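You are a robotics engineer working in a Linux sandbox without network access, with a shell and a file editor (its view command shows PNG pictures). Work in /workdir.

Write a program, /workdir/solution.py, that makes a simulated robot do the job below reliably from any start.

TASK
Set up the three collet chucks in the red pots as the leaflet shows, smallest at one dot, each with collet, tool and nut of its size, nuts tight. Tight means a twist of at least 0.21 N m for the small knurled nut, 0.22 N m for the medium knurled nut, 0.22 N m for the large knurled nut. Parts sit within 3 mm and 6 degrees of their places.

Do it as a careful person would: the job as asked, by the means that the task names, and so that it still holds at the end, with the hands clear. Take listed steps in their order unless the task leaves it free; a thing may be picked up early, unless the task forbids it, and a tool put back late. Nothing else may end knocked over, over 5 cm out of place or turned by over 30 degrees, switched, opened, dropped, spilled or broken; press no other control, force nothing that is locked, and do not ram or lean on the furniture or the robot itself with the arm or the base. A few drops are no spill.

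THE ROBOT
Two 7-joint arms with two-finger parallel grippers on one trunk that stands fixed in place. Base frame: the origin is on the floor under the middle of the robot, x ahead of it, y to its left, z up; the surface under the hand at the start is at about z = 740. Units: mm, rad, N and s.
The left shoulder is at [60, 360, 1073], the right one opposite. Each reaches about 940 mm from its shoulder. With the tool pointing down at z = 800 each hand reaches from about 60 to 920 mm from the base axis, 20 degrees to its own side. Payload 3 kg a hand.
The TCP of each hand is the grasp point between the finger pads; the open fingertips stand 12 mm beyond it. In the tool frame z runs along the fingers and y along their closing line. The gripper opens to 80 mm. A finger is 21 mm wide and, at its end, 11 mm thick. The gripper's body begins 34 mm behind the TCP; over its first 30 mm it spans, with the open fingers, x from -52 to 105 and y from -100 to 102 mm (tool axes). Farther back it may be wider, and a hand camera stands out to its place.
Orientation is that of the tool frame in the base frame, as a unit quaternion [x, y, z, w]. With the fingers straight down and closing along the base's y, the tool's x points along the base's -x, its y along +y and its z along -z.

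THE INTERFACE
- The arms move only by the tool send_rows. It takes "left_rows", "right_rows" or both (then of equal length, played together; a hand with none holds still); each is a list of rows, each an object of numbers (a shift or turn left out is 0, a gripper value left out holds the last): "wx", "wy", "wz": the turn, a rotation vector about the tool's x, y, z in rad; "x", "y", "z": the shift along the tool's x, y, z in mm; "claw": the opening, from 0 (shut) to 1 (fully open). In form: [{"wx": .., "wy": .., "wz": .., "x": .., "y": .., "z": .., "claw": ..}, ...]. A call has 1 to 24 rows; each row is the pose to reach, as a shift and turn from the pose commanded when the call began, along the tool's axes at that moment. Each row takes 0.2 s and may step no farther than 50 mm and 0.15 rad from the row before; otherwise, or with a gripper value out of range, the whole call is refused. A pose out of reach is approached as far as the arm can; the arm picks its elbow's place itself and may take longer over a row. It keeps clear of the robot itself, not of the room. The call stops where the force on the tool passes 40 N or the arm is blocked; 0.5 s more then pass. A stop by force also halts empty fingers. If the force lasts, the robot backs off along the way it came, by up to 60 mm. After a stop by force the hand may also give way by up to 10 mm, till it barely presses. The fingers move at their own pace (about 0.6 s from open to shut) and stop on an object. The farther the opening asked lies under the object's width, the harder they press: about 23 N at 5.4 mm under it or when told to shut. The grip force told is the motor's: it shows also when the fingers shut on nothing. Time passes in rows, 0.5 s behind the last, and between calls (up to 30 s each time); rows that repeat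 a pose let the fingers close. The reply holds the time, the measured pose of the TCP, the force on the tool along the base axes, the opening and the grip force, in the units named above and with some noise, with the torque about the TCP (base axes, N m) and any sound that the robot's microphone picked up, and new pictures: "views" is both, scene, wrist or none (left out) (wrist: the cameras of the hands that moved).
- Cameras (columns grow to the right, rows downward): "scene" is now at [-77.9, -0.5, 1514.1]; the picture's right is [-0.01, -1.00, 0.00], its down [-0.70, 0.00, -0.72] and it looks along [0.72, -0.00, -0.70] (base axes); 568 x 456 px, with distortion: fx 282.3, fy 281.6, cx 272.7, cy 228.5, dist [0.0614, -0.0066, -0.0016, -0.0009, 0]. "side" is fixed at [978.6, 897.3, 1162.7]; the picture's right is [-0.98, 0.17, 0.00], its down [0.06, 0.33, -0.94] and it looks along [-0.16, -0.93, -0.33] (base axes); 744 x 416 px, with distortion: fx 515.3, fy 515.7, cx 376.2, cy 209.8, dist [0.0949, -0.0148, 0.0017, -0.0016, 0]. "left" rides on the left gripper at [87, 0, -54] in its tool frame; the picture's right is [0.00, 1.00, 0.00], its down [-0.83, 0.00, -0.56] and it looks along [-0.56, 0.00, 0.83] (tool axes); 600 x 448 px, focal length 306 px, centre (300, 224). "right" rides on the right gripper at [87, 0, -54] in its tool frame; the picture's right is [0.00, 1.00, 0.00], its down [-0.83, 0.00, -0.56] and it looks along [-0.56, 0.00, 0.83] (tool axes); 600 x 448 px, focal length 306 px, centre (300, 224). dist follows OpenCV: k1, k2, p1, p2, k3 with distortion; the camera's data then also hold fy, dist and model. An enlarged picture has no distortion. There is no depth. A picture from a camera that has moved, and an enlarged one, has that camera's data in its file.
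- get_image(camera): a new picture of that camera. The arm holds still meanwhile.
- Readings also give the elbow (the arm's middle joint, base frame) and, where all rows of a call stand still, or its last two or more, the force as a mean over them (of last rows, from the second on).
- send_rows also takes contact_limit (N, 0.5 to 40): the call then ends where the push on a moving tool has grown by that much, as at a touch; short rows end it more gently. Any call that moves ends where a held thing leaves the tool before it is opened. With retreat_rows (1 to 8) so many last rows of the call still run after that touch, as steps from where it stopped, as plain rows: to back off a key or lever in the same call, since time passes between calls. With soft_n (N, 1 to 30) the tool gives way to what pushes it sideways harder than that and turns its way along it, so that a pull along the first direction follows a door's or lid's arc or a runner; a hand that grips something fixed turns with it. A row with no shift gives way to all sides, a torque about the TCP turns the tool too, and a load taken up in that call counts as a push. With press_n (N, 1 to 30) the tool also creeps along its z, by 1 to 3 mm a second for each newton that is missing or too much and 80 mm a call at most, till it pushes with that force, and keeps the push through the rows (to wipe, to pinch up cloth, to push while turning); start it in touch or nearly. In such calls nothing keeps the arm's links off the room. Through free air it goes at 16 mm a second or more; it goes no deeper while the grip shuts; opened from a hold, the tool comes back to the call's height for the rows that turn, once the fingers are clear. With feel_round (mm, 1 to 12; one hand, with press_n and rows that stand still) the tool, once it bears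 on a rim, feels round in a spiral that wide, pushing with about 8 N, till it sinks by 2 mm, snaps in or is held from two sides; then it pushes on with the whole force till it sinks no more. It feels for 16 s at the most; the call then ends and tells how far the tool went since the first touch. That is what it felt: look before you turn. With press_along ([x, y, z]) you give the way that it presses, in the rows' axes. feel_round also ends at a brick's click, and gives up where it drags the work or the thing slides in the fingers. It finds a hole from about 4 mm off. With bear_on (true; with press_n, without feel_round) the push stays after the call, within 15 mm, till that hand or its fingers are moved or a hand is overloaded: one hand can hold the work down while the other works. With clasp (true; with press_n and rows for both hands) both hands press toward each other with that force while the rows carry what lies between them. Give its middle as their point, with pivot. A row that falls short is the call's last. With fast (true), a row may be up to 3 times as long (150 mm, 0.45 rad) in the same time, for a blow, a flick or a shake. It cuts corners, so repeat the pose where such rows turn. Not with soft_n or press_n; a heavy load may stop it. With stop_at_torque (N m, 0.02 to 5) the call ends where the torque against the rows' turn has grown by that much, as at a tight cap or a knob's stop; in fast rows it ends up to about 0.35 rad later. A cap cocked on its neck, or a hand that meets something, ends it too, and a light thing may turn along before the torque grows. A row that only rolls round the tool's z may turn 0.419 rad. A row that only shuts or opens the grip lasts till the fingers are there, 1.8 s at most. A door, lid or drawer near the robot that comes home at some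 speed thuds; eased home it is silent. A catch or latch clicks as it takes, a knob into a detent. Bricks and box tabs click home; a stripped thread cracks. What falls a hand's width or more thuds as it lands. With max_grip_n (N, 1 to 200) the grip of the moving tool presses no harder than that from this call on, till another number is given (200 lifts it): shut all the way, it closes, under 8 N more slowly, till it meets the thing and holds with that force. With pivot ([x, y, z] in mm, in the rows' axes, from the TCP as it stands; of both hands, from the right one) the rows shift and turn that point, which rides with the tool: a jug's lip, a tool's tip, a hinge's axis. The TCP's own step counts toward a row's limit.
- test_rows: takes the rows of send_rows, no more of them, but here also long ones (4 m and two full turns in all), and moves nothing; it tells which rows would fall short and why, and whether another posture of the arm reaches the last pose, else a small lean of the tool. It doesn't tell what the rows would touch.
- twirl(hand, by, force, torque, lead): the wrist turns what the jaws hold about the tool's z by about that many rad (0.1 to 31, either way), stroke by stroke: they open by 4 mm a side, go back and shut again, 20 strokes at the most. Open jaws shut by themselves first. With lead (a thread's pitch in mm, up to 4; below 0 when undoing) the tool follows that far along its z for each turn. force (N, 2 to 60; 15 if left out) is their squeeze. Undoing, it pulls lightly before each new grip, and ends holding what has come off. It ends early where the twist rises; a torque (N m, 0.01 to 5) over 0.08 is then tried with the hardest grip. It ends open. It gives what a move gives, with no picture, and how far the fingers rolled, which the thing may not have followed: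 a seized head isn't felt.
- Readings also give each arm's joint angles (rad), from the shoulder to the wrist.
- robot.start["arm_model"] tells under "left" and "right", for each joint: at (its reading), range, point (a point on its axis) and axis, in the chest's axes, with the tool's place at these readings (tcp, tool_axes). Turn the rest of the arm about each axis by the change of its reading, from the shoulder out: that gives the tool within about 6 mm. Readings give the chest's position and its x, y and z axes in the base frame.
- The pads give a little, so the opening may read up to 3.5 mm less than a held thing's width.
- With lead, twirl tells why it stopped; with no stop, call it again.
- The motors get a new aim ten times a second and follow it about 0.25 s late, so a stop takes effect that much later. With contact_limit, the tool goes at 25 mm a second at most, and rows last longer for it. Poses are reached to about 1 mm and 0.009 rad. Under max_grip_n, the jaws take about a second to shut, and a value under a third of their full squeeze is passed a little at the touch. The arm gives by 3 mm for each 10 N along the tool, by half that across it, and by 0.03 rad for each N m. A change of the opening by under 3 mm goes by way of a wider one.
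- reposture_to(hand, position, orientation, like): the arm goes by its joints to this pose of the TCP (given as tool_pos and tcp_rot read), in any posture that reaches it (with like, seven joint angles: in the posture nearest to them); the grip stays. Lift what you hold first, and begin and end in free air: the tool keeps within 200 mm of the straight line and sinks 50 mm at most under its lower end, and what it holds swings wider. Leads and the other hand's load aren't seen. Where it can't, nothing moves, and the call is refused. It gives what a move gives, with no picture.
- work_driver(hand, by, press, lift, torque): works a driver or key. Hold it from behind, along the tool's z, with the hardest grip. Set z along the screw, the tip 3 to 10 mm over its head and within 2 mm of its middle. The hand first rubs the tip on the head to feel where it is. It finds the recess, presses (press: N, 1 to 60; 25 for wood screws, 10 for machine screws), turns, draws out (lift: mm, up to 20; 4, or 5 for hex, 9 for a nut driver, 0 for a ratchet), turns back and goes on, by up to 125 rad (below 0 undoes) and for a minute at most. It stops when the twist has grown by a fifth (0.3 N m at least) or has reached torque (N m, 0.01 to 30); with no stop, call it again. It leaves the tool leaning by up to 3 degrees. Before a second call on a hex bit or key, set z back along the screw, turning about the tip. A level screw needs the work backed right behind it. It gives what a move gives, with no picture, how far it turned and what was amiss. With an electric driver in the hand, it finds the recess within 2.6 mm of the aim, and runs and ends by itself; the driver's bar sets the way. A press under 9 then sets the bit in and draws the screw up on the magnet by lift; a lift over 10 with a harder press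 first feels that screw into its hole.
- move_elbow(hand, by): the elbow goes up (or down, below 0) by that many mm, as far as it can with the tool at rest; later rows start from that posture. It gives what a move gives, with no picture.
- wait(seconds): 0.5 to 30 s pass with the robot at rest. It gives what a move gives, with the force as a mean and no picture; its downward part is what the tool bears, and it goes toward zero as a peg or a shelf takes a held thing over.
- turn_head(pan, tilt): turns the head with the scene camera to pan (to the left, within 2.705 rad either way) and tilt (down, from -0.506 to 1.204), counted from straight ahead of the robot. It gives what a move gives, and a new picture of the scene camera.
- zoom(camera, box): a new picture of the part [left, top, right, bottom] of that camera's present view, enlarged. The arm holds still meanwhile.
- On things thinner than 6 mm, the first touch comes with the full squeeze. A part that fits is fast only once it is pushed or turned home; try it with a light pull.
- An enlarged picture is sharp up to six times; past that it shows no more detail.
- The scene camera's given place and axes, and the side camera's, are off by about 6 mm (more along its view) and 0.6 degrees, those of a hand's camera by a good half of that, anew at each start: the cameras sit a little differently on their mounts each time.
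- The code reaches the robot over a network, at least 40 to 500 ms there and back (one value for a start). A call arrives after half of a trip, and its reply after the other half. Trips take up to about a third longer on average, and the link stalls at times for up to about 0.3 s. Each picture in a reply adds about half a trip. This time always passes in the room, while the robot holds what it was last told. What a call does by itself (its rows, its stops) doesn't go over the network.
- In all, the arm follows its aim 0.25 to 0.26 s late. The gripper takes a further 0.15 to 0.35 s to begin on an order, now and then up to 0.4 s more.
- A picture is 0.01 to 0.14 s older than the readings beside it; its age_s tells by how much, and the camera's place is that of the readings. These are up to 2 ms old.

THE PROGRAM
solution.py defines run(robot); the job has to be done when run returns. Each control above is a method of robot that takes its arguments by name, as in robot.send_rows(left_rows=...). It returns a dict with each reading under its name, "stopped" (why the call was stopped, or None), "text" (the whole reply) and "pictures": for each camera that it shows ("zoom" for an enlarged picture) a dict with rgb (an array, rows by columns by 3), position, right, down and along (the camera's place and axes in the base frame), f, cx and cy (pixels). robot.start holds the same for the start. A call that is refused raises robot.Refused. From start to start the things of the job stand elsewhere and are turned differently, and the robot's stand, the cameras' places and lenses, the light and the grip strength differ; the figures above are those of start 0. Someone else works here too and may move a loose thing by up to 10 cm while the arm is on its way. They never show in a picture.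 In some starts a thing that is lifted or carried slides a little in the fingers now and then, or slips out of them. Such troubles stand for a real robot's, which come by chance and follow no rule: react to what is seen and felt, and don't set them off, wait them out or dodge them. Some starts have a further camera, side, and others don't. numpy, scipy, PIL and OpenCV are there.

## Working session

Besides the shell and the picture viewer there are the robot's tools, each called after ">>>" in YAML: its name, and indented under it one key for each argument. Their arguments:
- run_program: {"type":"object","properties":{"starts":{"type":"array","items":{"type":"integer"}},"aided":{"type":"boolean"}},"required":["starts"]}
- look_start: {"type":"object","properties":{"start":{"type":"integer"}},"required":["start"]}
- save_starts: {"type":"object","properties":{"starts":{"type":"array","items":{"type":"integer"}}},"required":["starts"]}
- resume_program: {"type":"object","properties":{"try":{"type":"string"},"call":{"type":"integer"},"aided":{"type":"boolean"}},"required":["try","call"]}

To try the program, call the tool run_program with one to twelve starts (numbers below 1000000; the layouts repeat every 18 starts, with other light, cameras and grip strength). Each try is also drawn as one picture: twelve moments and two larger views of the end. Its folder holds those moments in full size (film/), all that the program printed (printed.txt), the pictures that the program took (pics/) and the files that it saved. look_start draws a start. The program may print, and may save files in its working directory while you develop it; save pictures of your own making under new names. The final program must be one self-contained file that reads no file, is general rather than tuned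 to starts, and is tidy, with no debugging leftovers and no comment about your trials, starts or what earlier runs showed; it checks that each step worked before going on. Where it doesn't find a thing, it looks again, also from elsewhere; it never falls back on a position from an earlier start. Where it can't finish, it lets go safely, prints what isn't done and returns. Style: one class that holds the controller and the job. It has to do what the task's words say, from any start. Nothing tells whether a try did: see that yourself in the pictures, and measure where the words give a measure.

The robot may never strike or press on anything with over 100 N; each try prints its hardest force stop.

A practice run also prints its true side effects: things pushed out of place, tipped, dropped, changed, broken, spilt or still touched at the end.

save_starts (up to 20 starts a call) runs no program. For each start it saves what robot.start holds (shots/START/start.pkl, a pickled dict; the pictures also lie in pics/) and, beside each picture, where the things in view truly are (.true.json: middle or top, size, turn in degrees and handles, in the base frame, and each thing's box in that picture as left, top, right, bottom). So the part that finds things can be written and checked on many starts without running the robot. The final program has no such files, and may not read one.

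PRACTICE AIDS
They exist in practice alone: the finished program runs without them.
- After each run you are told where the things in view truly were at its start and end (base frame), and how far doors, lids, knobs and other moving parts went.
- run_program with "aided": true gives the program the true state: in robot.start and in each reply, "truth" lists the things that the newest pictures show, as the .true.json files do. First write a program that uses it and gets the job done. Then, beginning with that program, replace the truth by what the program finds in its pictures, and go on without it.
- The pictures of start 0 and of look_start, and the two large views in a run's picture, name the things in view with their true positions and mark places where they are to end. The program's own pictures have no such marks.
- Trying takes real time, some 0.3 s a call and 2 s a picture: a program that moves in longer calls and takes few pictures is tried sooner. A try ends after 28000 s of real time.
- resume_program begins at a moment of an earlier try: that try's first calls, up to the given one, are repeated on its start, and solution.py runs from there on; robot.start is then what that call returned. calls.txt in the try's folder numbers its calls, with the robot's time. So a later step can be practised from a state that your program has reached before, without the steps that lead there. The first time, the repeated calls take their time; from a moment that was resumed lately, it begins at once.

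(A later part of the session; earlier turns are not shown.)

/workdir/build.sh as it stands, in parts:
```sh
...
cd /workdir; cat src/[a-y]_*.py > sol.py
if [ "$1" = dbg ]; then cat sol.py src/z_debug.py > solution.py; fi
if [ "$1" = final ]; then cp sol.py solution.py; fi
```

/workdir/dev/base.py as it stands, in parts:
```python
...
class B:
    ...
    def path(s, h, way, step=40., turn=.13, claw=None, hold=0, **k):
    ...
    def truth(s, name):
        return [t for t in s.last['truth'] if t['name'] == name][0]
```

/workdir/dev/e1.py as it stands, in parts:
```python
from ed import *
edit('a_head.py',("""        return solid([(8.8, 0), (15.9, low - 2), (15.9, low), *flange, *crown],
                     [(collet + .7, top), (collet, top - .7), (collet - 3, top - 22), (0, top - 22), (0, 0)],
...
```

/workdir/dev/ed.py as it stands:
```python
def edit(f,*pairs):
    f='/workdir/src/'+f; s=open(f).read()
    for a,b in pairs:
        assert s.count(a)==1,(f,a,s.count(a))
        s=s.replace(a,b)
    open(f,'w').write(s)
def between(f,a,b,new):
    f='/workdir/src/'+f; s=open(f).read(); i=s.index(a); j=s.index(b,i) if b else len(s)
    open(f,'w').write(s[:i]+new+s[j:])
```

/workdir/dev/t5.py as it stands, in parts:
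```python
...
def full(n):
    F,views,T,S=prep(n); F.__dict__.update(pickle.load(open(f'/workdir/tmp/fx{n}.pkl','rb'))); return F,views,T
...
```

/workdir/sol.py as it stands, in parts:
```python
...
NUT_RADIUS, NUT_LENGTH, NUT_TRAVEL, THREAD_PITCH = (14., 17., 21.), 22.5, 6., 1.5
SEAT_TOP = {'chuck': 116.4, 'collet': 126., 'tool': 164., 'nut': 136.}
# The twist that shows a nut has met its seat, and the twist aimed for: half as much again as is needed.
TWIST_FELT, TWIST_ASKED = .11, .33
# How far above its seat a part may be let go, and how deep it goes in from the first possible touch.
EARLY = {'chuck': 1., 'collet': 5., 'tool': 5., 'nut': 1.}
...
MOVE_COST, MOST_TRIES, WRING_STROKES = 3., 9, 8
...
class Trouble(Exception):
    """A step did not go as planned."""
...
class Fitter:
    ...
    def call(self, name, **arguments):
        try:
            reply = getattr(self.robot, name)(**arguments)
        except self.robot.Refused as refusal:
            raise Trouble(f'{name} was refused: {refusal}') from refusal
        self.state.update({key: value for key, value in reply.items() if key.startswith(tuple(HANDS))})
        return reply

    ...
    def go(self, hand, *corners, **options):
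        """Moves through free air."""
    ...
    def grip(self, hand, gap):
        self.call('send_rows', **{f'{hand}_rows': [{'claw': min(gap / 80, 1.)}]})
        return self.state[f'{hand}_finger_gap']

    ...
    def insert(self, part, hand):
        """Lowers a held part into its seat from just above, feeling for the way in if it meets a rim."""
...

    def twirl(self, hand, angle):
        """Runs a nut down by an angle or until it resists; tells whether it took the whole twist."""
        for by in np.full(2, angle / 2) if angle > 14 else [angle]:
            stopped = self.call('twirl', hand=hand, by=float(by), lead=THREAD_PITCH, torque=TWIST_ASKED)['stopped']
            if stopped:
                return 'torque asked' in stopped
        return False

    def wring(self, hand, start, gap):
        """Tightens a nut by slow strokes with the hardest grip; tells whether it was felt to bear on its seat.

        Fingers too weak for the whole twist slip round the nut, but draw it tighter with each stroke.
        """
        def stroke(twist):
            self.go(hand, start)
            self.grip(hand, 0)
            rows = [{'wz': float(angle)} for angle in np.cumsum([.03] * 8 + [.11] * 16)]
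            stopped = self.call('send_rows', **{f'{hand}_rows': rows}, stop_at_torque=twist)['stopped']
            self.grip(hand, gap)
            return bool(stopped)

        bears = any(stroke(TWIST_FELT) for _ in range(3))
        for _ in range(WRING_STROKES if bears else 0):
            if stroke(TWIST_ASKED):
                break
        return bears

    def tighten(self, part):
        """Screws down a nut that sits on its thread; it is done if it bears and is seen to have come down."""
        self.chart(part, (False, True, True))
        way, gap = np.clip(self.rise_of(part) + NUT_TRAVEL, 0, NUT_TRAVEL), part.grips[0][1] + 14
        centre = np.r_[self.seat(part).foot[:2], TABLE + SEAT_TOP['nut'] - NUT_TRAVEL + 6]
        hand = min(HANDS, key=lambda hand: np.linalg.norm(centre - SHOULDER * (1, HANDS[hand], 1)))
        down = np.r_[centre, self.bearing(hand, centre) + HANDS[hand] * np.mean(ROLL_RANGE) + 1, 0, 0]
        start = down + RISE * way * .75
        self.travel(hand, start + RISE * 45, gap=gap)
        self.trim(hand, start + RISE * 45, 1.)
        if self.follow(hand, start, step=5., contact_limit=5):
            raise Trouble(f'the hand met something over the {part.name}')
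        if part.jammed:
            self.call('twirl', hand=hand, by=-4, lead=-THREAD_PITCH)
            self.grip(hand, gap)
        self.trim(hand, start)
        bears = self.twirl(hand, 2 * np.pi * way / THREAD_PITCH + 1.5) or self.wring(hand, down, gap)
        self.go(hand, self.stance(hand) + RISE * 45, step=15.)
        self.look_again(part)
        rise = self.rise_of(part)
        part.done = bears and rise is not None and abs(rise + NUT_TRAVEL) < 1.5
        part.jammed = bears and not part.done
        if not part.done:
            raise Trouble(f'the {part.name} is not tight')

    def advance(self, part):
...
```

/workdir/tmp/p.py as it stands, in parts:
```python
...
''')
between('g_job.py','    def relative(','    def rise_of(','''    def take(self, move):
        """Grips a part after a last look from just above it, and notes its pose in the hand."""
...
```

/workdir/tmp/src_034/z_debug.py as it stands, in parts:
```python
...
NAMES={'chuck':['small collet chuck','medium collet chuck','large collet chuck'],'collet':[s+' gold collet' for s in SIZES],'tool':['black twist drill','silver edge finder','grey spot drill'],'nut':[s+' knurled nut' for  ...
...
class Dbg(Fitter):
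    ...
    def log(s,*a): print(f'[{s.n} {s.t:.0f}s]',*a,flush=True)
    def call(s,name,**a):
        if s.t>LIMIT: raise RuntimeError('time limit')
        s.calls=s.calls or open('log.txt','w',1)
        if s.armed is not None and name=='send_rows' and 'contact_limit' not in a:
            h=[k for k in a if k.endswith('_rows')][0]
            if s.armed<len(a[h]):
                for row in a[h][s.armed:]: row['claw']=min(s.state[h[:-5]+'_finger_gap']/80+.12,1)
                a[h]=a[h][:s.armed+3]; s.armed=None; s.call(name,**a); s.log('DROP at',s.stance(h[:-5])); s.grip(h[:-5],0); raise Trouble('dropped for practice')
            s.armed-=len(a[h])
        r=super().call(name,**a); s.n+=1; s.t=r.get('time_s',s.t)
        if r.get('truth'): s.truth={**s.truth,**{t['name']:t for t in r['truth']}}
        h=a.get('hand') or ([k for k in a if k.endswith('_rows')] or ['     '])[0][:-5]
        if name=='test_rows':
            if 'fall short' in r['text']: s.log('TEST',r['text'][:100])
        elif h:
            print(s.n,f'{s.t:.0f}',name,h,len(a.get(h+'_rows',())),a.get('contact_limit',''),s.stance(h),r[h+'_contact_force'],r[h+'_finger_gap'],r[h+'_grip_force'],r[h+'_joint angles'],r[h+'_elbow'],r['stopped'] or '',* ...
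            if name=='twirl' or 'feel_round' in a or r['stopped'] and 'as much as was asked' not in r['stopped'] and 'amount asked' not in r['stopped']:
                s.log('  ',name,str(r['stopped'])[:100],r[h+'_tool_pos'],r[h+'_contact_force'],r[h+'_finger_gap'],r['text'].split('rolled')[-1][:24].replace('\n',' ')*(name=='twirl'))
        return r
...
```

>>> run_program:
  starts: [100,101,102,103,104,105,106,107,108,109,110,111]
  aided: false

```text
start 100: the program ran to its end; ended at 1332 s after 736 calls; force stops 0; side effects: none; picture: runs/035_start100/film.png
truly, at the start (base frame, mm): small collet chuck middle [665.0, 245.0, 791.0], turned -51.0 degrees; small gold collet middle [600.0, -180.0, 759.0], turned -90.0 degrees; black twist drill middle [710.0, -236.0, 778.0], turned -90.0 degrees; medium collet chuck middle [722.0, 106.0, 791.0], turned 53.0 degrees; medium gold collet middle [569.0, -241.0, 756.0], turned -18.0 degrees; silver edge finder middle [710.0, -124.0, 780.0], turned -50.0 degrees; large collet chuck middle [519.0, 242.0, 791.0], turned -124.0 degrees; large gold collet middle [535.0, -74.0, 757.0], turned 174.0 degrees; grey spot drill middle [710.0, -180.0, 781.0], turned -10.0 degrees; small knurled nut middle [507.0, -245.0, 751.0], turned 172.0 degrees; medium knurled nut middle [448.0, 24.0, 751.0], turned 92.0 degrees; large knurled nut middle [453.0, -133.0, 751.0], turned -5.0 degrees; leaflet middle [940.0, 209.0, 873.0], turned -99.0 degrees
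truly, at the end (base frame, mm): small collet chuck middle [620.0, 190.0, 805.0], turned -91.0 degrees; small gold collet middle [620.0, 190.0, 852.0], turned 44.0 degrees; black twist drill middle [620.0, 190.0, 871.0], turned -136.0 degrees; medium collet chuck middle [620.0, 100.0, 805.0], turned 89.0 degrees; medium gold collet middle [620.0, 100.0, 850.0], turned -20.0 degrees; silver edge finder middle [619.0, 99.0, 869.0], turned -50.0 degrees; large collet chuck middle [620.0, 10.0, 805.0], turned -90.0 degrees; large gold collet middle [620.0, 10.0, 849.0], turned 172.0 degrees; grey spot drill middle [619.0, 10.0, 868.0], turned -10.0 degrees; small knurled nut middle [620.0, 190.0, 859.0], turned 97.0 degrees; medium knurled nut middle [620.0, 100.0, 859.0], turned 78.0 degrees; large knurled nut middle [620.0, 10.0, 859.0], turned -23.0 degrees
All three chucks are set up.

start 101: the program ran to its end; ended at 2243 s after 1106 calls; force stops 0; side effects: none; picture: runs/035_start101/film.png
truly, at the start (base frame, mm): small collet chuck middle [561.0, 227.0, 780.0], turned -177.0 degrees; small gold collet middle [578.0, -230.0, 754.0], turned -142.0 degrees; black twist drill middle [610.0, -286.0, 778.0], turned -90.0 degrees; medium collet chuck middle [598.0, 81.0, 791.0], turned 147.0 degrees; medium gold collet middle [551.0, -354.0, 756.0], turned 129.0 degrees; silver edge finder middle [610.0, -174.0, 780.0], turned -50.0 degrees; large collet chuck middle [455.0, 65.0, 791.0], turned 45.0 degrees; large gold collet middle [500.0, -174.0, 762.0], turned -90.0 degrees; grey spot drill middle [610.0, -230.0, 781.0], turned -10.0 degrees; small knurled nut middle [420.0, -255.0, 751.0], turned 17.0 degrees; medium knurled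 nut middle [387.0, -95.0, 751.0], turned 111.0 degrees; large knurled nut middle [396.0, -158.0, 751.0], turned -12.0 degrees; leaflet middle [795.0, -12.0, 873.0], turned -84.0 degrees
truly, at the end (base frame, mm): small collet chuck middle [520.0, 140.0, 805.0], turned 89.0 degrees; small gold collet middle [520.0, 140.0, 852.0], turned 18.0 degrees; black twist drill middle [520.0, 140.0, 871.0], turned -92.0 degrees; medium collet chuck middle [520.0, 50.0, 805.0], turned 89.0 degrees; medium gold collet middle [520.0, 50.0, 850.0], turned 129.0 degrees; silver edge finder middle [520.0, 50.0, 869.0], turned -45.0 degrees; large collet chuck middle [520.0, -40.0, 805.0], turned 89.0 degrees; large gold collet middle [521.0, -40.0, 849.0], turned -90.0 degrees; grey spot drill middle [521.0, -40.0, 868.0], turned -11.0 degrees; small knurled nut middle [520.0, 140.0, 859.0], turned 138.0 degrees; medium knurled nut middle [520.0, 50.0, 859.0], turned 73.0 degrees; large knurled nut middle [520.0, -40.0, 859.0], turned -11.0 degrees
the left hand did not get through: stopped in row 9 (left hand): the held thing left the tool; the commanded pose is now the measured one; trying again
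the small nut may have been moved; trying again
the left hand did not get through: stopped in row 1 (left hand): the held thing left the tool; the commanded pose is now the measured one; trying again
All three chucks are set up.

start 102: the program ran to its end; ended at 2653 s after 1377 calls; force stops 0; side effects: none; picture: runs/035_start102/film.png
truly, at the start (base frame, mm): small collet chuck middle [655.0, 103.0, 791.0], turned -128.0 degrees; small gold collet middle [468.0, -131.0, 754.0], turned -103.0 degrees; black twist drill middle [660.0, -236.0, 778.0], turned -90.0 degrees; medium collet chuck middle [720.0, 228.0, 791.0], turned 29.0 degrees; medium gold collet middle [600.0, -390.0, 756.0], turned 16.0 degrees; silver edge finder middle [660.0, -124.0, 780.0], turned -50.0 degrees; large collet chuck middle [440.0, 89.0, 791.0], turned -134.0 degrees; large gold collet middle [654.0, -19.0, 757.0], turned -129.0 degrees; grey spot drill middle [660.0, -180.0, 781.0], turned -10.0 degrees; small knurled nut middle [484.0, -293.0, 751.0], turned -136.0 degrees; medium knurled nut middle [495.0, -57.0, 751.0], turned -16.0 degrees; large knurled nut middle [402.0, -83.0, 751.0], turned -88.0 degrees; leaflet middle [935.0, 48.0, 873.0], turned -85.0 degrees
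truly, at the end (base frame, mm): small collet chuck middle [570.0, 190.0, 805.0], turned -91.0 degrees; small gold collet middle [570.0, 190.0, 852.0], turned -107.0 degrees; black twist drill middle [570.0, 190.0, 871.0], turned 178.0 degrees; medium collet chuck middle [570.0, 100.0, 805.0], turned 89.0 degrees; medium gold collet middle [570.0, 100.0, 850.0], turned 15.0 degrees; silver edge finder middle [570.0, 100.0, 869.0], turned -51.0 degrees; large collet chuck middle [570.0, 10.0, 805.0], turned -90.0 degrees; large gold collet middle [570.0, 10.0, 849.0], turned -125.0 degrees; grey spot drill middle [570.0, 10.0, 868.0], turned -7.0 degrees; small knurled nut middle [570.0, 190.0, 859.0], turned -105.0 degrees; medium knurled nut middle [570.0, 100.0, 859.0], turned -16.0 degrees; large knurled nut middle [570.0, 10.0, 859.0], turned 153.0 degrees
the right hand did not get through: stopped in row 7 (right hand): the held thing left the tool; the commanded pose is now the measured one; trying again
the left hand did not get through: stopped in row 8 (left hand): the held thing left the tool; the commanded pose is now the measured one; trying again
the left hand did not get through: stopped in row 1 (left hand): the held thing left the tool; the commanded pose is now the measured one; trying again
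the small nut may have been moved; trying again
the left hand did not get through: stopped in row 11 (left hand): the held thing left the tool; the commanded pose is now the measured one; trying again
All three chucks are set up.

start 103: the program ran to its end; ended at 1407 s after 813 calls; force stops 0; side effects: none; picture: runs/035_start103/film.png
truly, at the start (base frame, mm): small collet chuck middle [601.0, 251.0, 791.0], turned -48.0 degrees; small gold collet middle [682.0, -206.0, 754.0], turned 26.0 degrees; black twist drill middle [760.0, -236.0, 778.0], turned -90.0 degrees; medium collet chuck middle [839.0, 274.0, 762.0], turned -110.0 degrees; medium gold collet middle [581.0, -187.0, 756.0], turned 66.0 degrees; silver edge finder middle [760.0, -124.0, 780.0], turned -50.0 degrees; large collet chuck middle [522.0, 218.0, 791.0], turned 54.0 degrees; large gold collet middle [731.0, -59.0, 757.0], turned -161.0 degrees; grey spot drill middle [760.0, -180.0, 781.0], turned -10.0 degrees; small knurled nut middle [600.0, -305.0, 751.0], turned 109.0 degrees; medium knurled nut middle [575.0, -131.0, 751.0], turned 159.0 degrees; large knurled nut middle [514.0, -199.0, 751.0], turned -112.0 degrees
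truly, at the end (base frame, mm): small collet chuck middle [670.0, 190.0, 805.0], turned -91.0 degrees; small gold collet middle [669.0, 190.0, 852.0], turned 86.0 degrees; black twist drill middle [669.0, 190.0, 871.0], turned -134.0 degrees; medium collet chuck middle [670.0, 100.0, 805.0], turned 89.0 degrees; medium gold collet middle [669.0, 100.0, 850.0], turned 55.0 degrees; silver edge finder middle [669.0, 100.0, 869.0], turned -50.0 degrees; large collet chuck middle [670.0, 10.0, 805.0], turned 90.0 degrees; large gold collet middle [670.0, 10.0, 849.0], turned -162.0 degrees; grey spot drill middle [670.0, 10.0, 868.0], turned -10.0 degrees; small knurled nut middle [670.0, 190.0, 859.0], turned 34.0 degrees; medium knurled nut middle [670.0, 100.0, 859.0], turned 145.0 degrees; large knurled nut middle [670.0, 10.0, 859.0], turned -130.0 degrees
the small tool may have been moved; trying again
All three chucks are set up.

start 104: the program ran to its end; ended at 1394 s after 771 calls; force stops 0; side effects: none; picture: runs/035_start104/film.png
truly, at the start (base frame, mm): small collet chuck middle [627.0, 83.0, 791.0], turned -65.0 degrees; small gold collet middle [581.0, -311.0, 754.0], turned 79.0 degrees; black twist drill middle [660.0, -386.0, 778.0], turned -90.0 degrees; medium collet chuck middle [691.0, 9.0, 791.0], turned 16.0 degrees; medium gold collet middle [484.0, -373.0, 756.0], turned -67.0 degrees; silver edge finder middle [660.0, -274.0, 780.0], turned -50.0 degrees; large collet chuck middle [450.0, 20.0, 791.0], turned -91.0 degrees; large gold collet middle [678.0, -174.0, 757.0], turned 91.0 degrees; grey spot drill middle [660.0, -330.0, 781.0], turned -10.0 degrees; small knurled nut middle [395.0, -473.0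, 751.0], turned -17.0 degrees; medium knurled nut middle [391.0, -104.0, 751.0], turned -153.0 degrees; large knurled nut middle [391.0, -317.0, 751.0], turned 49.0 degrees; leaflet middle [883.0, 37.0, 873.0], turned -94.0 degrees
truly, at the end (base frame, mm): small collet chuck middle [570.0, 40.0, 805.0], turned -91.0 degrees; small gold collet middle [570.0, 40.0, 852.0], turned 81.0 degrees; black twist drill middle [570.0, 40.0, 871.0], turned -78.0 degrees; medium collet chuck middle [569.0, -50.0, 805.0], turned 89.0 degrees; medium gold collet middle [570.0, -50.0, 850.0], turned -68.0 degrees; silver edge finder middle [570.0, -50.0, 869.0], turned -50.0 degrees; large collet chuck middle [570.0, -140.0, 805.0], turned -89.0 degrees; large gold collet middle [570.0, -140.0, 849.0], turned 91.0 degrees; grey spot drill middle [570.0, -140.0, 868.0], turned -8.0 degrees; small knurled nut middle [570.0, 40.0, 859.0], turned -35.0 degrees; medium knurled nut middle [569.0, -50.0, 859.0], turned -167.0 degrees; large knurled nut middle [570.0, -140.0, 859.0], turned -56.0 degrees
All three chucks are set up.

start 105: the program ran to its end; ended at 2250 s after 1187 calls; force stops 0; side effects: none; picture: runs/035_start105/film.png
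truly, at the start (base frame, mm): small collet chuck middle [674.0, 480.0, 791.0], turned 76.0 degrees; small gold collet middle [649.0, -97.0, 754.0], turned 31.0 degrees; black twist drill middle [710.0, -186.0, 778.0], turned -90.0 degrees; medium collet chuck middle [749.0, 209.0, 791.0], turned 1.0 degrees; medium gold collet middle [636.0, -190.0, 756.0], turned -53.0 degrees; silver edge finder middle [710.0, -74.0, 780.0], turned -50.0 degrees; large collet chuck middle [488.0, 209.0, 791.0], turned 63.0 degrees; large gold collet middle [544.0, -20.0, 757.0], turned -180.0 degrees; grey spot drill middle [710.0, -130.0, 781.0], turned -10.0 degrees; small knurled nut middle [533.0, -266.0, 751.0], turned 174.0 degrees; medium knurled nut middle [448.0, -100.0, 751.0], turned 105.0 degrees; large knurled nut middle [496.0, -172.0, 751.0], turned -50.0 degrees
truly, at the end (base frame, mm): small collet chuck middle [620.0, 240.0, 805.0], turned 89.0 degrees; small gold collet middle [620.0, 240.0, 852.0], turned 164.0 degrees; black twist drill middle [620.0, 240.0, 871.0], turned 11.0 degrees; medium collet chuck middle [620.0, 150.0, 805.0], turned -90.0 degrees; medium gold collet middle [620.0, 150.0, 850.0], turned -55.0 degrees; silver edge finder middle [620.0, 150.0, 869.0], turned -64.0 degrees; large collet chuck middle [620.0, 60.0, 805.0], turned -90.0 degrees; large gold collet middle [620.0, 60.0, 849.0], turned -172.0 degrees; grey spot drill middle [620.0, 60.0, 868.0], turned -9.0 degrees; small knurled nut middle [620.0, 240.0, 859.0], turned 115.0 degrees; medium knurled nut middle [620.0, 150.0, 859.0], turned 91.0 degrees; large knurled nut middle [620.0, 60.0, 859.0], turned -67.0 degrees
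the medium chuck has left the fingers; trying again
the right hand did not get through: stopped in row 1 (right hand): the held thing left the tool; the commanded pose is now the measured one; trying again
the right hand did not get through: stopped in row 13 (right hand): the held thing left the tool; the commanded pose is now the measured one; trying again
All three chucks are set up.

start 106: the program ran to its end; ended at 1919 s after 1092 calls; force stops 0; side effects: none; picture: runs/035_start106/film.png
truly, at the start (base frame, mm): small collet chuck middle [577.0, 442.0, 791.0], turned -27.0 degrees; small gold collet middle [565.0, -241.0, 754.0], turned 29.0 degrees; black twist drill middle [710.0, -286.0, 778.0], turned -90.0 degrees; medium collet chuck middle [723.0, 388.0, 791.0], turned -89.0 degrees; medium gold collet middle [665.0, -297.0, 756.0], turned 123.0 degrees; silver edge finder middle [710.0, -174.0, 780.0], turned -50.0 degrees; large collet chuck middle [445.0, 239.0, 791.0], turned 3.0 degrees; large gold collet middle [542.0, -89.0, 757.0], turned 69.0 degrees; grey spot drill middle [710.0, -230.0, 781.0], turned -10.0 degrees; small knurled nut middle [512.0, -301.0, 751.0], turned -98.0 degrees; medium knurled nut middle [457.0, -130.0, 751.0], turned -17.0 degrees; large knurled nut middle [474.0, -218.0, 751.0], turned -134.0 degrees
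truly, at the end (base frame, mm): small collet chuck middle [620.0, 140.0, 805.0], turned 89.0 degrees; small gold collet middle [620.0, 140.0, 852.0], turned -110.0 degrees; black twist drill middle [621.0, 140.0, 871.0], turned -91.0 degrees; medium collet chuck middle [620.0, 50.0, 805.0], turned -91.0 degrees; medium gold collet middle [621.0, 50.0, 850.0], turned 120.0 degrees; silver edge finder middle [620.0, 50.0, 869.0], turned -51.0 degrees; large collet chuck middle [620.0, -40.0, 805.0], turned 90.0 degrees; large gold collet middle [620.0, -40.0, 849.0], turned 67.0 degrees; grey spot drill middle [621.0, -40.0, 868.0], turned -9.0 degrees; small knurled nut middle [620.0, 140.0, 859.0], turned 151.0 degrees; medium knurled nut middle [620.0, 50.0, 859.0], turned -40.0 degrees; large knurled nut middle [620.0, -40.0, 859.0], turned -135.0 degrees
the left hand did not get through: stopped in row 1 (left hand): the held thing left the tool; the commanded pose is now the measured one; trying again
the left hand did not get through: stopped in row 3 (left hand): the held thing left the tool; the commanded pose is now the measured one; trying again
the right hand did not get through: stopped in row 2 (right hand): the held thing left the tool; the commanded pose is now the measured one; trying again
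the right hand did not get through: stopped in row 15 (right hand): the held thing left the tool; the commanded pose is now the measured one; trying again
All three chucks are set up.

start 107: the program ran to its end; ended at 2289 s after 1093 calls; force stops 0; side effects: none; picture: runs/035_start107/film.png
truly, at the start (base frame, mm): small collet chuck middle [359.0, 119.0, 791.0], turned -119.0 degrees; small gold collet middle [558.0, -230.0, 754.0], turned -54.0 degrees; black twist drill middle [610.0, -286.0, 778.0], turned -90.0 degrees; medium collet chuck middle [634.0, 183.0, 762.0], turned 137.0 degrees; medium gold collet middle [444.0, -312.0, 756.0], turned -11.0 degrees; silver edge finder middle [610.0, -174.0, 780.0], turned -50.0 degrees; large collet chuck middle [363.0, 416.0, 762.0], turned -173.0 degrees; large gold collet middle [350.0, -27.0, 757.0], turned -157.0 degrees; grey spot drill middle [610.0, -230.0, 781.0], turned -10.0 degrees; small knurled nut middle [420.0, -416.0, 751.0], turned 1.0 degrees; medium knurled nut middle [432.0, -141.0, 751.0], turned 168.0 degrees; large knurled nut middle [376.0, -235.0, 751.0], turned -66.0 degrees; leaflet middle [773.0, -42.0, 873.0], turned -79.0 degrees
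truly, at the end (base frame, mm): small collet chuck middle [520.0, 140.0, 805.0], turned -91.0 degrees; small gold collet middle [520.0, 140.0, 852.0], turned 123.0 degrees; black twist drill middle [520.0, 140.0, 871.0], turned -87.0 degrees; medium collet chuck middle [520.0, 50.0, 805.0], turned -91.0 degrees; medium gold collet middle [520.0, 50.0, 850.0], turned -92.0 degrees; silver edge finder middle [521.0, 50.0, 869.0], turned -60.0 degrees; large collet chuck middle [520.0, -40.0, 805.0], turned 91.0 degrees; large gold collet middle [520.0, -40.0, 849.0], turned -156.0 degrees; grey spot drill middle [521.0, -40.0, 868.0], turned -7.0 degrees; small knurled nut middle [520.0, 140.0, 859.0], turned -18.0 degrees; medium knurled nut middle [520.0, 50.0, 859.0], turned 147.0 degrees; large knurled nut middle [520.0, -40.0, 859.0], turned -64.0 degrees
the right hand did not get through: stopped in row 1 (right hand): the held thing left the tool; the commanded pose is now the measured one; trying again
the medium tool may have been moved; trying again
the fingers closed to 0.0 mm on the medium tool; trying again
All three chucks are set up.

start 108: the program ran to its end; ended at 1709 s after 859 calls; force stops 0; side effects: none; picture: runs/035_start108/film.png
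truly, at the start (base frame, mm): small collet chuck middle [740.0, -300.0, 800.0], turned 115.0 degrees; small gold collet middle [798.0, 188.0, 754.0], turned -131.0 degrees; black twist drill middle [640.0, 286.0, 778.0], turned 90.0 degrees; medium collet chuck middle [552.0, -154.0, 791.0], turned -34.0 degrees; medium gold collet middle [590.0, 242.0, 756.0], turned 40.0 degrees; silver edge finder middle [640.0, 174.0, 780.0], turned 130.0 degrees; large collet chuck middle [825.0, -300.0, 800.0], turned 130.0 degrees; large gold collet middle [616.0, 99.0, 757.0], turned -123.0 degrees; grey spot drill middle [640.0, 230.0, 781.0], turned 170.0 degrees; small knurled nut middle [837.0, 356.0, 751.0], turned -103.0 degrees; medium knurled nut middle [857.0, 190.0, 751.0], turned -148.0 degrees; large knurled nut middle [852.0, 270.0, 751.0], turned 125.0 degrees; leaflet middle [368.0, -146.0, 873.0], turned 96.0 degrees
truly, at the end (base frame, mm): small collet chuck middle [730.0, -140.0, 805.0], turned 89.0 degrees; small gold collet middle [730.0, -140.0, 852.0], turned 153.0 degrees; black twist drill middle [730.0, -140.0, 871.0], turned 151.0 degrees; medium collet chuck middle [730.0, -49.0, 805.0], turned 90.0 degrees; medium gold collet middle [730.0, -50.0, 850.0], turned 23.0 degrees; silver edge finder middle [730.0, -49.0, 869.0], turned 131.0 degrees; large collet chuck middle [730.0, 40.0, 805.0], turned 89.0 degrees; large gold collet middle [730.0, 40.0, 849.0], turned -123.0 degrees; grey spot drill middle [730.0, 40.0, 868.0], turned 36.0 degrees; small knurled nut middle [730.0, -140.0, 859.0], turned -141.0 degrees; medium knurled nut middle [730.0, -49.0, 859.0], turned 170.0 degrees; large knurled nut middle [730.0, 40.0, 859.0],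 turned 148.0 degrees
the large nut may have been moved; trying again
All three chucks are set up.

start 109: the program ran to its end; ended at 1583 s after 847 calls; force stops 0; side effects: none; picture: runs/035_start109/film.png
truly, at the start (base frame, mm): small collet chuck middle [598.0, 212.0, 791.0], turned -50.0 degrees; small gold collet middle [591.0, -215.0, 754.0], turned -178.0 degrees; black twist drill middle [760.0, -286.0, 778.0], turned -90.0 degrees; medium collet chuck middle [790.0, 105.0, 791.0], turned -112.0 degrees; medium gold collet middle [790.0, -407.0, 756.0], turned -130.0 degrees; silver edge finder middle [760.0, -174.0, 780.0], turned -50.0 degrees; large collet chuck middle [518.0, 15.0, 791.0], turned 88.0 degrees; large gold collet middle [511.0, -97.0, 757.0], turned 169.0 degrees; grey spot drill middle [760.0, -230.0, 781.0], turned -10.0 degrees; small knurled nut middle [540.0, -313.0, 751.0], turned 72.0 degrees; medium knurled nut middle [505.0, -152.0, 751.0], turned -60.0 degrees; large knurled nut middle [530.0, -231.0, 751.0], turned -63.0 degrees
truly, at the end (base frame, mm): small collet chuck middle [670.0, 140.0, 805.0], turned -91.0 degrees; small gold collet middle [670.0, 140.0, 852.0], turned 90.0 degrees; black twist drill middle [670.0, 140.0, 871.0], turned -135.0 degrees; medium collet chuck middle [670.0, 50.0, 805.0], turned -89.0 degrees; medium gold collet middle [670.0, 50.0, 850.0], turned -130.0 degrees; silver edge finder middle [670.0, 50.0, 869.0], turned -49.0 degrees; large collet chuck middle [670.0, -40.0, 805.0], turned 91.0 degrees; large gold collet middle [670.0, -40.0, 849.0], turned 170.0 degrees; grey spot drill middle [670.0, -40.0, 868.0], turned -8.0 degrees; small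 knurled nut middle [670.0, 140.0, 859.0], turned -56.0 degrees; medium knurled nut middle [670.0, 50.0, 859.0], turned -61.0 degrees; large knurled nut middle [670.0, -40.0, 859.0], turned -47.0 degrees
the left hand did not get through: stopped in row 12 (left hand): the held thing left the tool; the commanded pose is now the measured one; trying again
All three chucks are set up.

start 110: the program ran to its end; ended at 1413 s after 822 calls; force stops 0; side effects: none; picture: runs/035_start110/film.png
truly, at the start (base frame, mm): small collet chuck middle [678.0, 59.0, 791.0], turned -129.0 degrees; small gold collet middle [680.0, -213.0, 754.0], turned -170.0 degrees; black twist drill middle [710.0, -386.0, 778.0], turned -90.0 degrees; medium collet chuck middle [797.0, -6.0, 791.0], turned 160.0 degrees; medium gold collet middle [559.0, -421.0, 756.0], turned -137.0 degrees; silver edge finder middle [710.0, -274.0, 780.0], turned -50.0 degrees; large collet chuck middle [480.0, 98.0, 791.0], turned -58.0 degrees; large gold collet middle [503.0, -123.0, 757.0], turned 98.0 degrees; grey spot drill middle [710.0, -330.0, 781.0], turned -10.0 degrees; small knurled nut middle [444.0, -410.0, 751.0], turned 75.0 degrees; medium knurled nut middle [508.0, -192.0, 751.0], turned -56.0 degrees; large knurled nut middle [467.0, -327.0, 751.0], turned -162.0 degrees; leaflet middle [947.0, -163.0, 873.0], turned -88.0 degrees
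truly, at the end (base frame, mm): small collet chuck middle [620.0, 40.0, 805.0], turned -91.0 degrees; small gold collet middle [620.0, 40.0, 852.0], turned -173.0 degrees; black twist drill middle [620.0, 40.0, 871.0], turned -91.0 degrees; medium collet chuck middle [620.0, -50.0, 805.0], turned 89.0 degrees; medium gold collet middle [619.0, -50.0, 850.0], turned -137.0 degrees; silver edge finder middle [619.0, -50.0, 869.0], turned -50.0 degrees; large collet chuck middle [619.0, -140.0, 805.0], turned -90.0 degrees; large gold collet middle [620.0, -140.0, 849.0], turned 95.0 degrees; grey spot drill middle [620.0, -140.0, 868.0], turned -13.0 degrees; small knurled nut middle [620.0, 40.0, 859.0], turned 16.0 degrees; medium knurled nut middle [620.0, -50.0, 859.0], turned -86.0 degrees; large knurled nut middle [619.0, -140.0, 859.0], turned -179.0 degrees
the small collet may have been moved; trying again
All three chucks are set up.

start 111: the program ran to its end; ended at 1253 s after 730 calls; force stops 0; side effects: none; picture: runs/035_start111/film.png
truly, at the start (base frame, mm): small collet chuck middle [749.0, 29.0, 791.0], turned -92.0 degrees; small gold collet middle [632.0, -239.0, 754.0], turned -29.0 degrees; black twist drill middle [710.0, -336.0, 778.0], turned -90.0 degrees; medium collet chuck middle [801.0, 163.0, 791.0], turned 19.0 degrees; medium gold collet middle [658.0, -335.0, 756.0], turned -157.0 degrees; silver edge finder middle [710.0, -224.0, 780.0], turned -50.0 degrees; large collet chuck middle [576.0, 151.0, 791.0], turned 87.0 degrees; large gold collet middle [719.0, -142.0, 757.0], turned 166.0 degrees; grey spot drill middle [710.0, -280.0, 781.0], turned -10.0 degrees; small knurled nut middle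 [518.0, -388.0, 751.0], turned -79.0 degrees; medium knurled nut middle [485.0, -61.0, 751.0], turned 178.0 degrees; large knurled nut middle [532.0, -313.0, 751.0], turned -70.0 degrees
truly, at the end (base frame, mm): small collet chuck middle [620.0, 90.0, 805.0], turned 89.0 degrees; small gold collet middle [620.0, 90.0, 852.0], turned -30.0 degrees; black twist drill middle [619.0, 90.0, 871.0], turned -90.0 degrees; medium collet chuck middle [620.0, 0.0, 805.0], turned 89.0 degrees; medium gold collet middle [620.0, 0.0, 850.0], turned -158.0 degrees; silver edge finder middle [620.0, 0.0, 869.0], turned -54.0 degrees; large collet chuck middle [620.0, -90.0, 805.0], turned 89.0 degrees; large gold collet middle [620.0, -90.0, 849.0], turned 166.0 degrees; grey spot drill middle [620.0, -90.0, 868.0], turned -9.0 degrees; small knurled nut middle [620.0, 90.0, 859.0], turned -123.0 degrees; medium knurled nut middle [620.0, 0.0, 859.0], turned 163.0 degrees; large knurled nut middle [620.0, -90.0, 859.0], turned -86.0 degrees
All three chucks are set up.
```

```bash
cd /workdir; ls runs/035_start102 | head; tail -32 runs/035_start102/calls.txt | cut -c1-260
```

```text
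calls.txt
film
film.png
pics
printed.txt
solution.py
1346 2564.6 s send_rows
1347 2566.0 s send_rows
1348 2570.4 s send_rows
1349 2572.3 s send_rows
1350 2580.3 s send_rows
1351 2581.8 s send_rows
1352 2586.3 s send_rows
1353 2588.1 s send_rows
1354 2596.5 s send_rows
1355 2598.0 s send_rows
1356 2602.3 s send_rows
1357 2604.3 s send_rows
1358 2612.3 s send_rows
1359 2613.7 s send_rows
1360 2618.0 s send_rows
1361 2620.0 s send_rows
1362 2628.1 s send_rows
1363 2629.6 s send_rows
1364 2631.1 s send_rows
1365 2631.6 s test_rows
1366 2633.8 s send_rows
1367 2634.9 s send_rows
1368 2636.3 s wait
1369 2636.6 s zoom
1370 2637.3 s test_rows
1371 2640.9 s send_rows
1372 2644.6 s send_rows
1373 2645.6 s send_rows
1374 2646.9 s wait
1375 2647.4 s zoom
1376 2651.7 s send_rows
1377 2653.2 s send_rows
```

View /workdir/runs/035_start102/film.png

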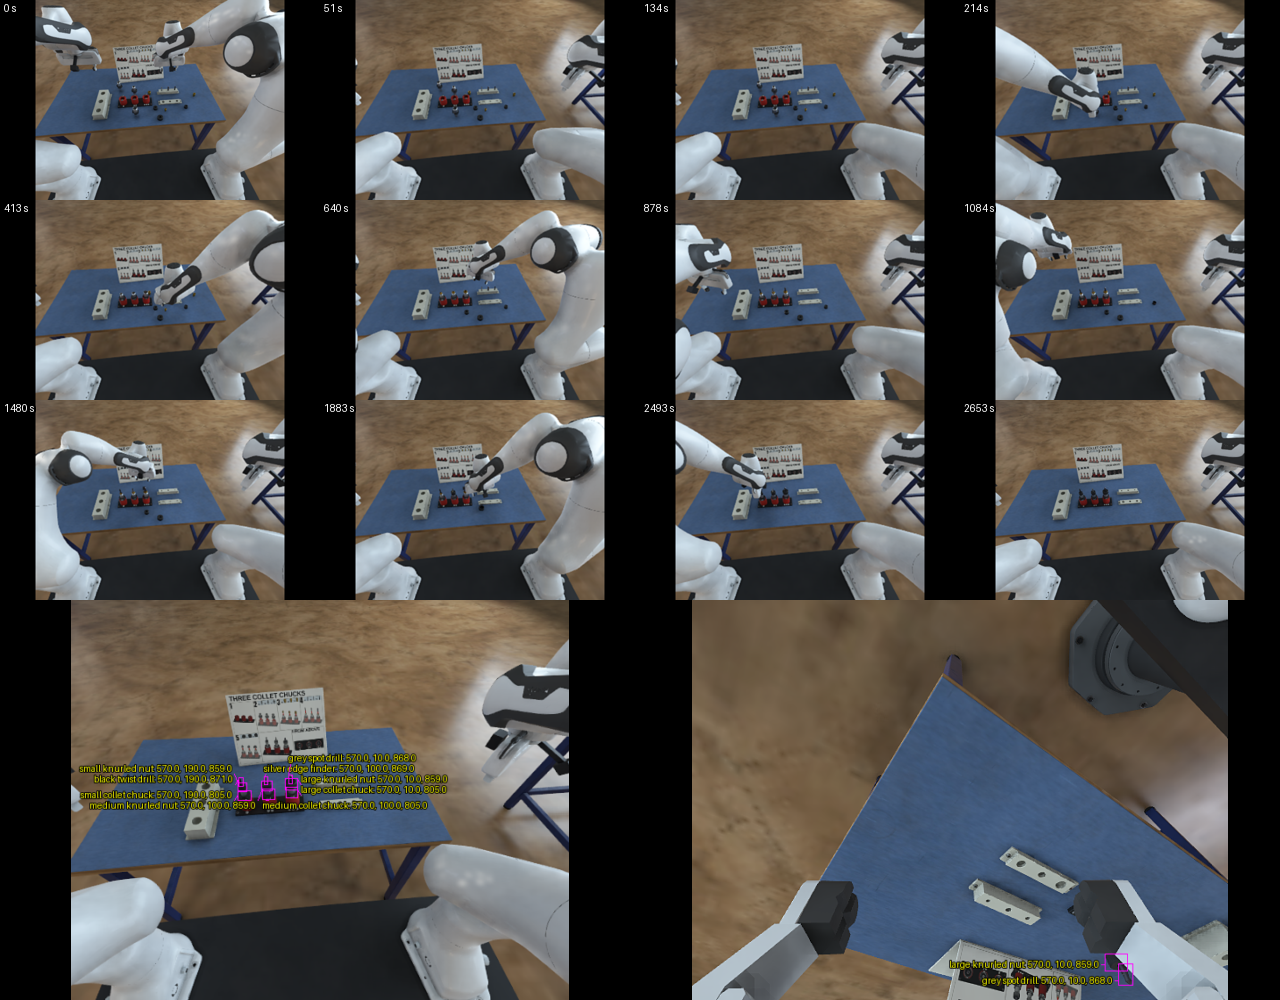

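```bash
cd /workdir && cat > dev/strokes.py <<'E'
import sys,glob
for f in sorted(glob.glob(f'/workdir/runs/{sys.argv[1]}_start*/calls.txt')):
    C=[l.split() for l in open(f) if l.split() and l.split()[0].isdigit()]
    out=[]
    for i,c in enumerate(C):
        if c[3]=='twirl' and C[i+1][3]!='twirl':
            j=i+1
            while C[j][3]=='send_rows': j+=1
            k=(j-i-2)//4
            out.append('twirl-stop' if k==0 else ' '.join('%.1f'%(float(C[i+3+4*n][1])-float(C[i+2+4*n][1])) for n in range(k)))
    print(f[14:-10],' | '.join(out))
E
python3 dev/strokes.py 035; echo; python3 dev/strokes.py 034; grep -h "TIGHT " runs/034_start*/printed.txt | awk '{printf "%s ",$NF} NR%3==0{print ""}'
```

```text
035_start100 1.0 2.3 | 0.9 1.6 | 1.0 1.3
035_start101 1.2 10.0 9.6 9.6 10.0 8.0 9.6 10.4 10.7 | 1.2 2.5 | 1.2 9.2 9.2 9.6 9.2 8.3 8.8 8.4 8.4
035_start102 1.2 3.7 | 1.3 1.7 | 1.3 9.2 9.3 9.3 8.5 8.0 8.4 8.0 8.1
035_start103 1.0 2.2 | 1.0 1.6 | 0.9 1.3
035_start104 1.0 8.2 3.4 | 1.0 1.5 | twirl-stop
035_start105 1.3 1.9 | 1.1 1.4 | 1.2 1.3
035_start106 0.9 8.6 8.2 9.0 9.4 8.6 8.2 8.6 8.2 | 0.9 9.8 10.2 10.2 9.8 9.4 10.6 9.0 9.8 | 1.0 2.3
035_start107 1.3 7.6 9.3 8.2 8.5 7.7 7.7 7.6 8.5 | 1.2 8.5 9.2 9.3 8.5 8.8 8.9 9.2 9.2 | 1.2 5.1
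035_start108 1.2 8.3 8.3 8.7 8.7 8.8 8.7 9.1 8.0 | 1.0 3.7 | 1.0 1.5
035_start109 1.0 7.9 8.0 9.4 8.6 8.7 8.3 8.2 8.7 | 1.0 9.8 9.7 3.5 | twirl-stop
035_start110 1.0 2.6 | 1.0 1.8 | 1.0 1.2
035_start111 0.8 3.6 | 0.9 1.4 | 0.8 1.4

034_start54 1.0 4.1 | 1.0 3.0 | 1.0 1.3
034_start59 1.1 9.1 8.6 8.8 8.7 8.7 7.9 8.7 8.3 | 1.0 8.6 | 1.1 1.4
034_start60 0.9 7.8 7.8 9.4 8.6 8.2 7.8 8.2 7.4 | 1.0 9.5 9.4 7.8 9.4 8.6 9.4 8.6 9.1 | 0.9 4.4
034_start61 0.9 3.5 | 0.9 1.2 | twirl-stop
034_start62 1.9 2.0 | 1.1 3.0 | 1.3 1.5
034_start65 1.0 8.3 7.8 8.3 9.1 8.3 8.6 8.6 8.7 | 1.0 9.1 10.3 9.0 9.8 10.3 9.1 9.1 9.9 | 1.0 1.3
034_start67 1.0 9.1 9.0 10.0 9.4 9.0 9.4 4.6 | 1.0 1.6 | 1.0 1.1
034_start71 1.0 7.4 8.5 8.2 8.6 9.8 7.4 8.1 9.3 | 0.9 9.0 9.4 9.4 9.0 10.2 9.0 9.0 9.7 | 0.9 1.2
15.0 13.0 17.0 
22.0 16.0 16.0 
18.0 19.0 14.0 
13.0 14.0 16.0 
13.0 12.0 17.0 
22.0 22.0 14.0 
25.0 14.0 16.0 
21.0 22.0 15.0 
```

```bash
cd /workdir && ls pics | head; ls tmp/*.png | head -40; ls runs | head -20; ls runs/00[1-4]*/pics | head -40
```

```text
tmp/a.png
tmp/b.png
tmp/m.png
tmp/m_left0.png
tmp/m_left1.png
tmp/m_right0.png
tmp/m_right1.png
tmp/m_scene0.png
tmp/m_scene1.png
tmp/m_side0.png
tmp/m_side1.png
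002_start2
003_start2
004_start2
005_start2
006_start2
007_start2
008_start0
009_start1
009_start11
009_start13
009_start15
009_start17
009_start2
009_start3
009_start4
009_start5
009_start6
009_start7
009_start8
010_start10ls: cannot access 'runs/00[1-4]*/pics': No such file or directory
```

```bash
cd /workdir && ls runs/002_start2 runs/002_start2/pics runs/003_start2/pics 2>/dev/null | head -50; find runs/00[2-7]* -name "*zoom*.png" | head -20
```

```text
runs/002_start2:
calls.txt
film.png
printed.txt
solution.py
```

```bash
cd /workdir && ls runs/035_start107/pics | head -30; python3 - <<'E'
import glob,cv2,numpy as np
fs=sorted(glob.glob('runs/035_start107/pics/*.png'))
print(len(fs))
ims=[cv2.imread(f) for f in fs]
# pictures with the most white area
sc=[((im.min(2)>130).mean(),f) for im,f in zip(ims,fs) if 'zoom' not in f]
print(sorted(sc)[-6:])
E
```

```text
000_left.json
000_left.png
000_right.json
000_right.png
000_scene.json
000_scene.png
000_side.json
000_side.png
010_left.json
010_left.png
015_left.json
015_left.png
020_left.json
020_left.png
026_left.json
026_left.png
031_left.json
031_left.png
036_left.json
036_left.png
044_right.json
044_right.png
049_right.json
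049_right.png
054_right.json
054_right.png
061_right.json
061_right.png
066_right.json
066_right.png
150
[(np.float64(0.3104129464285714), 'runs/035_start107/pics/000_right.png'), (np.float64(0.32805164319248825), 'runs/035_start107/pics/000_scene.png'), (np.float64(0.3949925595238095), 'runs/035_start107/pics/066_right.png'), (np.float64(0.40125372023809525), 'runs/035_start107/pics/681_right.png'), (np.float64(0.4026376488095238), 'runs/035_start107/pics/031_left.png'), (np.float64(0.41003720238095237), 'runs/035_start107/pics/653_left.png')]
```

```bash
cd /workdir && python3 - <<'E'
import cv2,numpy as np
a=[cv2.imread(f'runs/035_start107/pics/{n}.png') for n in ('066_right','031_left')]
cv2.imwrite('tmp/a.png',cv2.resize(np.hstack([cv2.rotate(x,cv2.ROTATE_180) for x in a]),None,fx=1.3,fy=1.3,interpolation=cv2.INTER_CUBIC))
E
```

```text
(no output)
```

View /workdir/tmp/a.png

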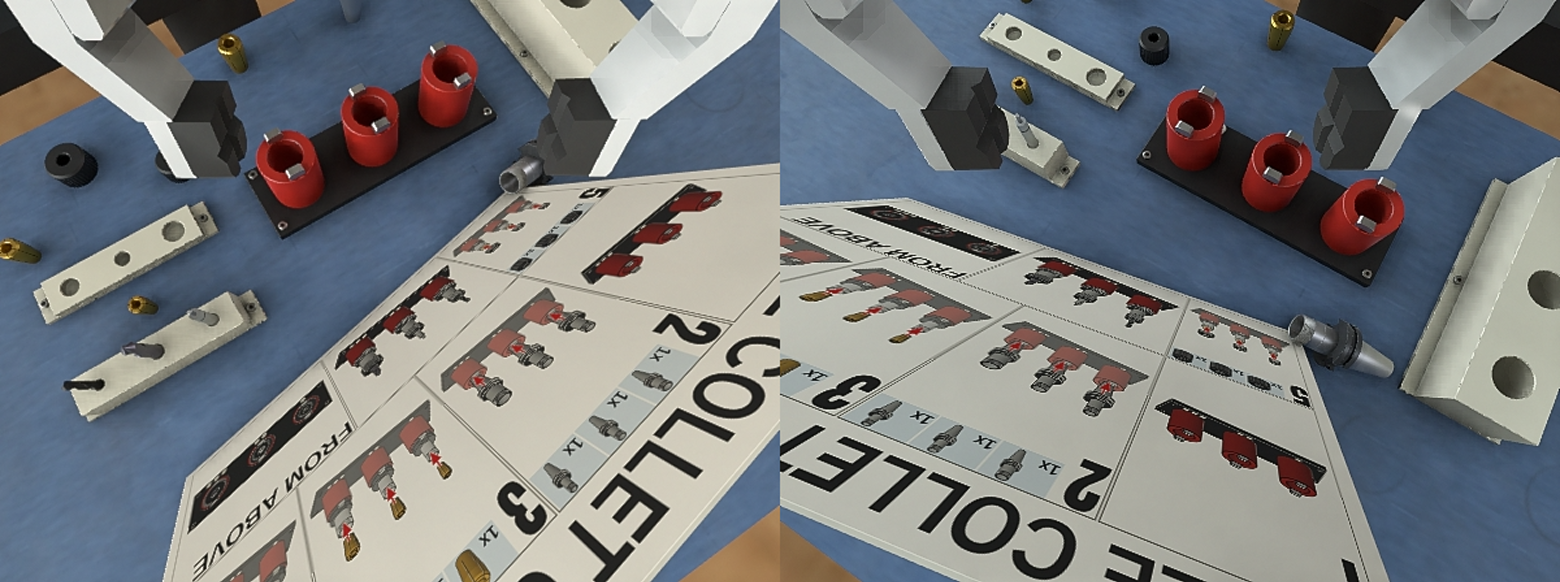

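```bash
cd /workdir && ls runs | grep "^02[0-4]" | tr '\n' ' '; for f in runs/024_start*/printed.txt; do echo == $f; grep -v "^ *$" $f | tail -42 | cut -c1-200; break; done; for f in runs/0{19,25,28,34}_start*/printed.txt; do echo -n "${f:5:11}:$(grep ' took' $f | head -1 | awk '{print $(NF-1)}') "; done
```

```text
020_start8 021_start10 021_start3 022_start10 023_start10 023_start8 024_start13 024_start2 == runs/024_start13/printed.txt
series -3 0.08:3S>-1 0.12:4S>3 0.16:3S>6 0.2:3S>9 0.24:2S>11 0.28:1S>12 0.32:2S>14 0.36:5S>16
weak -1 114>9 115>10 114>11 115>12 115>13 114>14 115>14 0.1
series 14 0.08:0S>14 0.12:0S>14 0.16:-0S>14 0.2:0S>14 0.24:0S>15 0.28:0S>15 0.32:1S>15 0.36:3S>17
weak high -1 114>9 114>11 114>12 114>13
019_start0/:23.4 019_start10:22.6 019_start11:42.8 019_start13:44.0 019_start17:25.5 019_start2/:36.8 019_start3/:34.0 019_start5/:29.5 019_start6/:21.3 019_start7/:44.2 019_start8/:30.6 019_start9/:21.2 025_start0/:22.9 025_start12:32.7 025_start13:43.7 025_start17:24.8 025_start4/:37.3 025_start8/:29.8 028_start19:45.2 028_start21:27.3 028_start23:30.1 028_start24:37.7 028_start27:43.2 028_start29:40.9 034_start54:44.1 034_start59:28.1 034_start60:23.0 034_start61:32.0 034_start62:34.2 034_start65:30.1 034_start67:35.7 034_start71:24.2 
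```

```bash
cd /workdir && python3 - <<'E'
import sys; sys.path.insert(0,'dev')
from ed import *
edit('a_head.py',("""# The twist that shows a nut has met its seat, and the twist aimed for: half as much again as is needed.
TWIST_FELT, TWIST_ASKED = .11, .33
""","""# The twist that shows a nut has met its seat, one just over what makes it tight, and the one aimed for.
TWIST_SEATED, TWIST_TIGHT, TWIST_AIMED = .11, .23, .33
"""))
between('g_job.py','    def twirl(self','    def tighten(self','''    def twirl(self, hand, angle):
        """Runs a nut down by an angle or until it resists; gives the twist that it is known to have taken."""
        for by in np.full(2, angle / 2) if angle > 14 else [angle]:
            stopped = self.call('twirl', hand=hand, by=float(by), lead=THREAD_PITCH, torque=TWIST_AIMED)['stopped']
            if stopped:
                return TWIST_AIMED if 'torque asked' in stopped else 0
        return 0

    def wring(self, hand, start, gap):
        """Tightens a nut by slow strokes with the hardest grip; gives the twist that it is known to have taken.

        Fingers too weak for the twist aimed for slip round the nut, but draw it tighter with each stroke.
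        """
        def takes(twist):
            self.go(hand, start)
            self.grip(hand, 0)
            rows = [{'wz': float(angle)} for angle in np.cumsum([.03] * 8 + [.11] * 16)]
            stopped = self.call('send_rows', **{f'{hand}_rows': rows}, stop_at_torque=twist)['stopped']
            self.grip(hand, gap)
            return bool(stopped)

        if not any(map(takes, [TWIST_SEATED] * 3)):
            return 0
        return next(filter(takes, [TWIST_AIMED] * WRING_STROKES + [TWIST_TIGHT] * 4), TWIST_SEATED)

''')
edit('g_job.py',("""        bears = self.twirl(hand, 2 * np.pi * way / THREAD_PITCH + 1.5) or self.wring(hand, down, gap)
""","""        twist = self.twirl(hand, 2 * np.pi * way / THREAD_PITCH + 1.5) or self.wring(hand, down, gap)
"""),("""        part.done = bears and rise is not None and abs(rise + NUT_TRAVEL) < 1.5
        part.jammed = bears and not part.done
        if not part.done:
            raise Trouble(f'the {part.name} is not tight')
""","""        part.done = twist > 0 and rise is not None and abs(rise + NUT_TRAVEL) < 1.5
        part.jammed = twist > 0 and not part.done
        if not part.done:
            raise Trouble(f'the {part.name} is not tight')
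        print(f'The {part.name} took a twist of {twist} N m.' if twist >= TWIST_TIGHT else
              f'The {part.name} is as tight as the fingers can turn it; they slip before its twist can be read.')
"""))
edit('z_debug.py',("""            if name=='twirl' or 'feel_round'""","""            if 'stop_at_torque' in a: s.log('  stroke',a['stop_at_torque'],bool(r['stopped']),r[h+'_moment'][2],s.truth and [s.truth[n]['yaw'] for n in NAMES['nut']])
            elif name=='twirl' or 'feel_round'"""))
E
./build.sh dbg; python3 dev/lint.py; awk 'length>120' sol.py | wc -l
```

```text
unused local read_dots view
unused local find_fixtures view
UNDEFINED follow step
UNDEFINED follow gap
1693 lines
0
```

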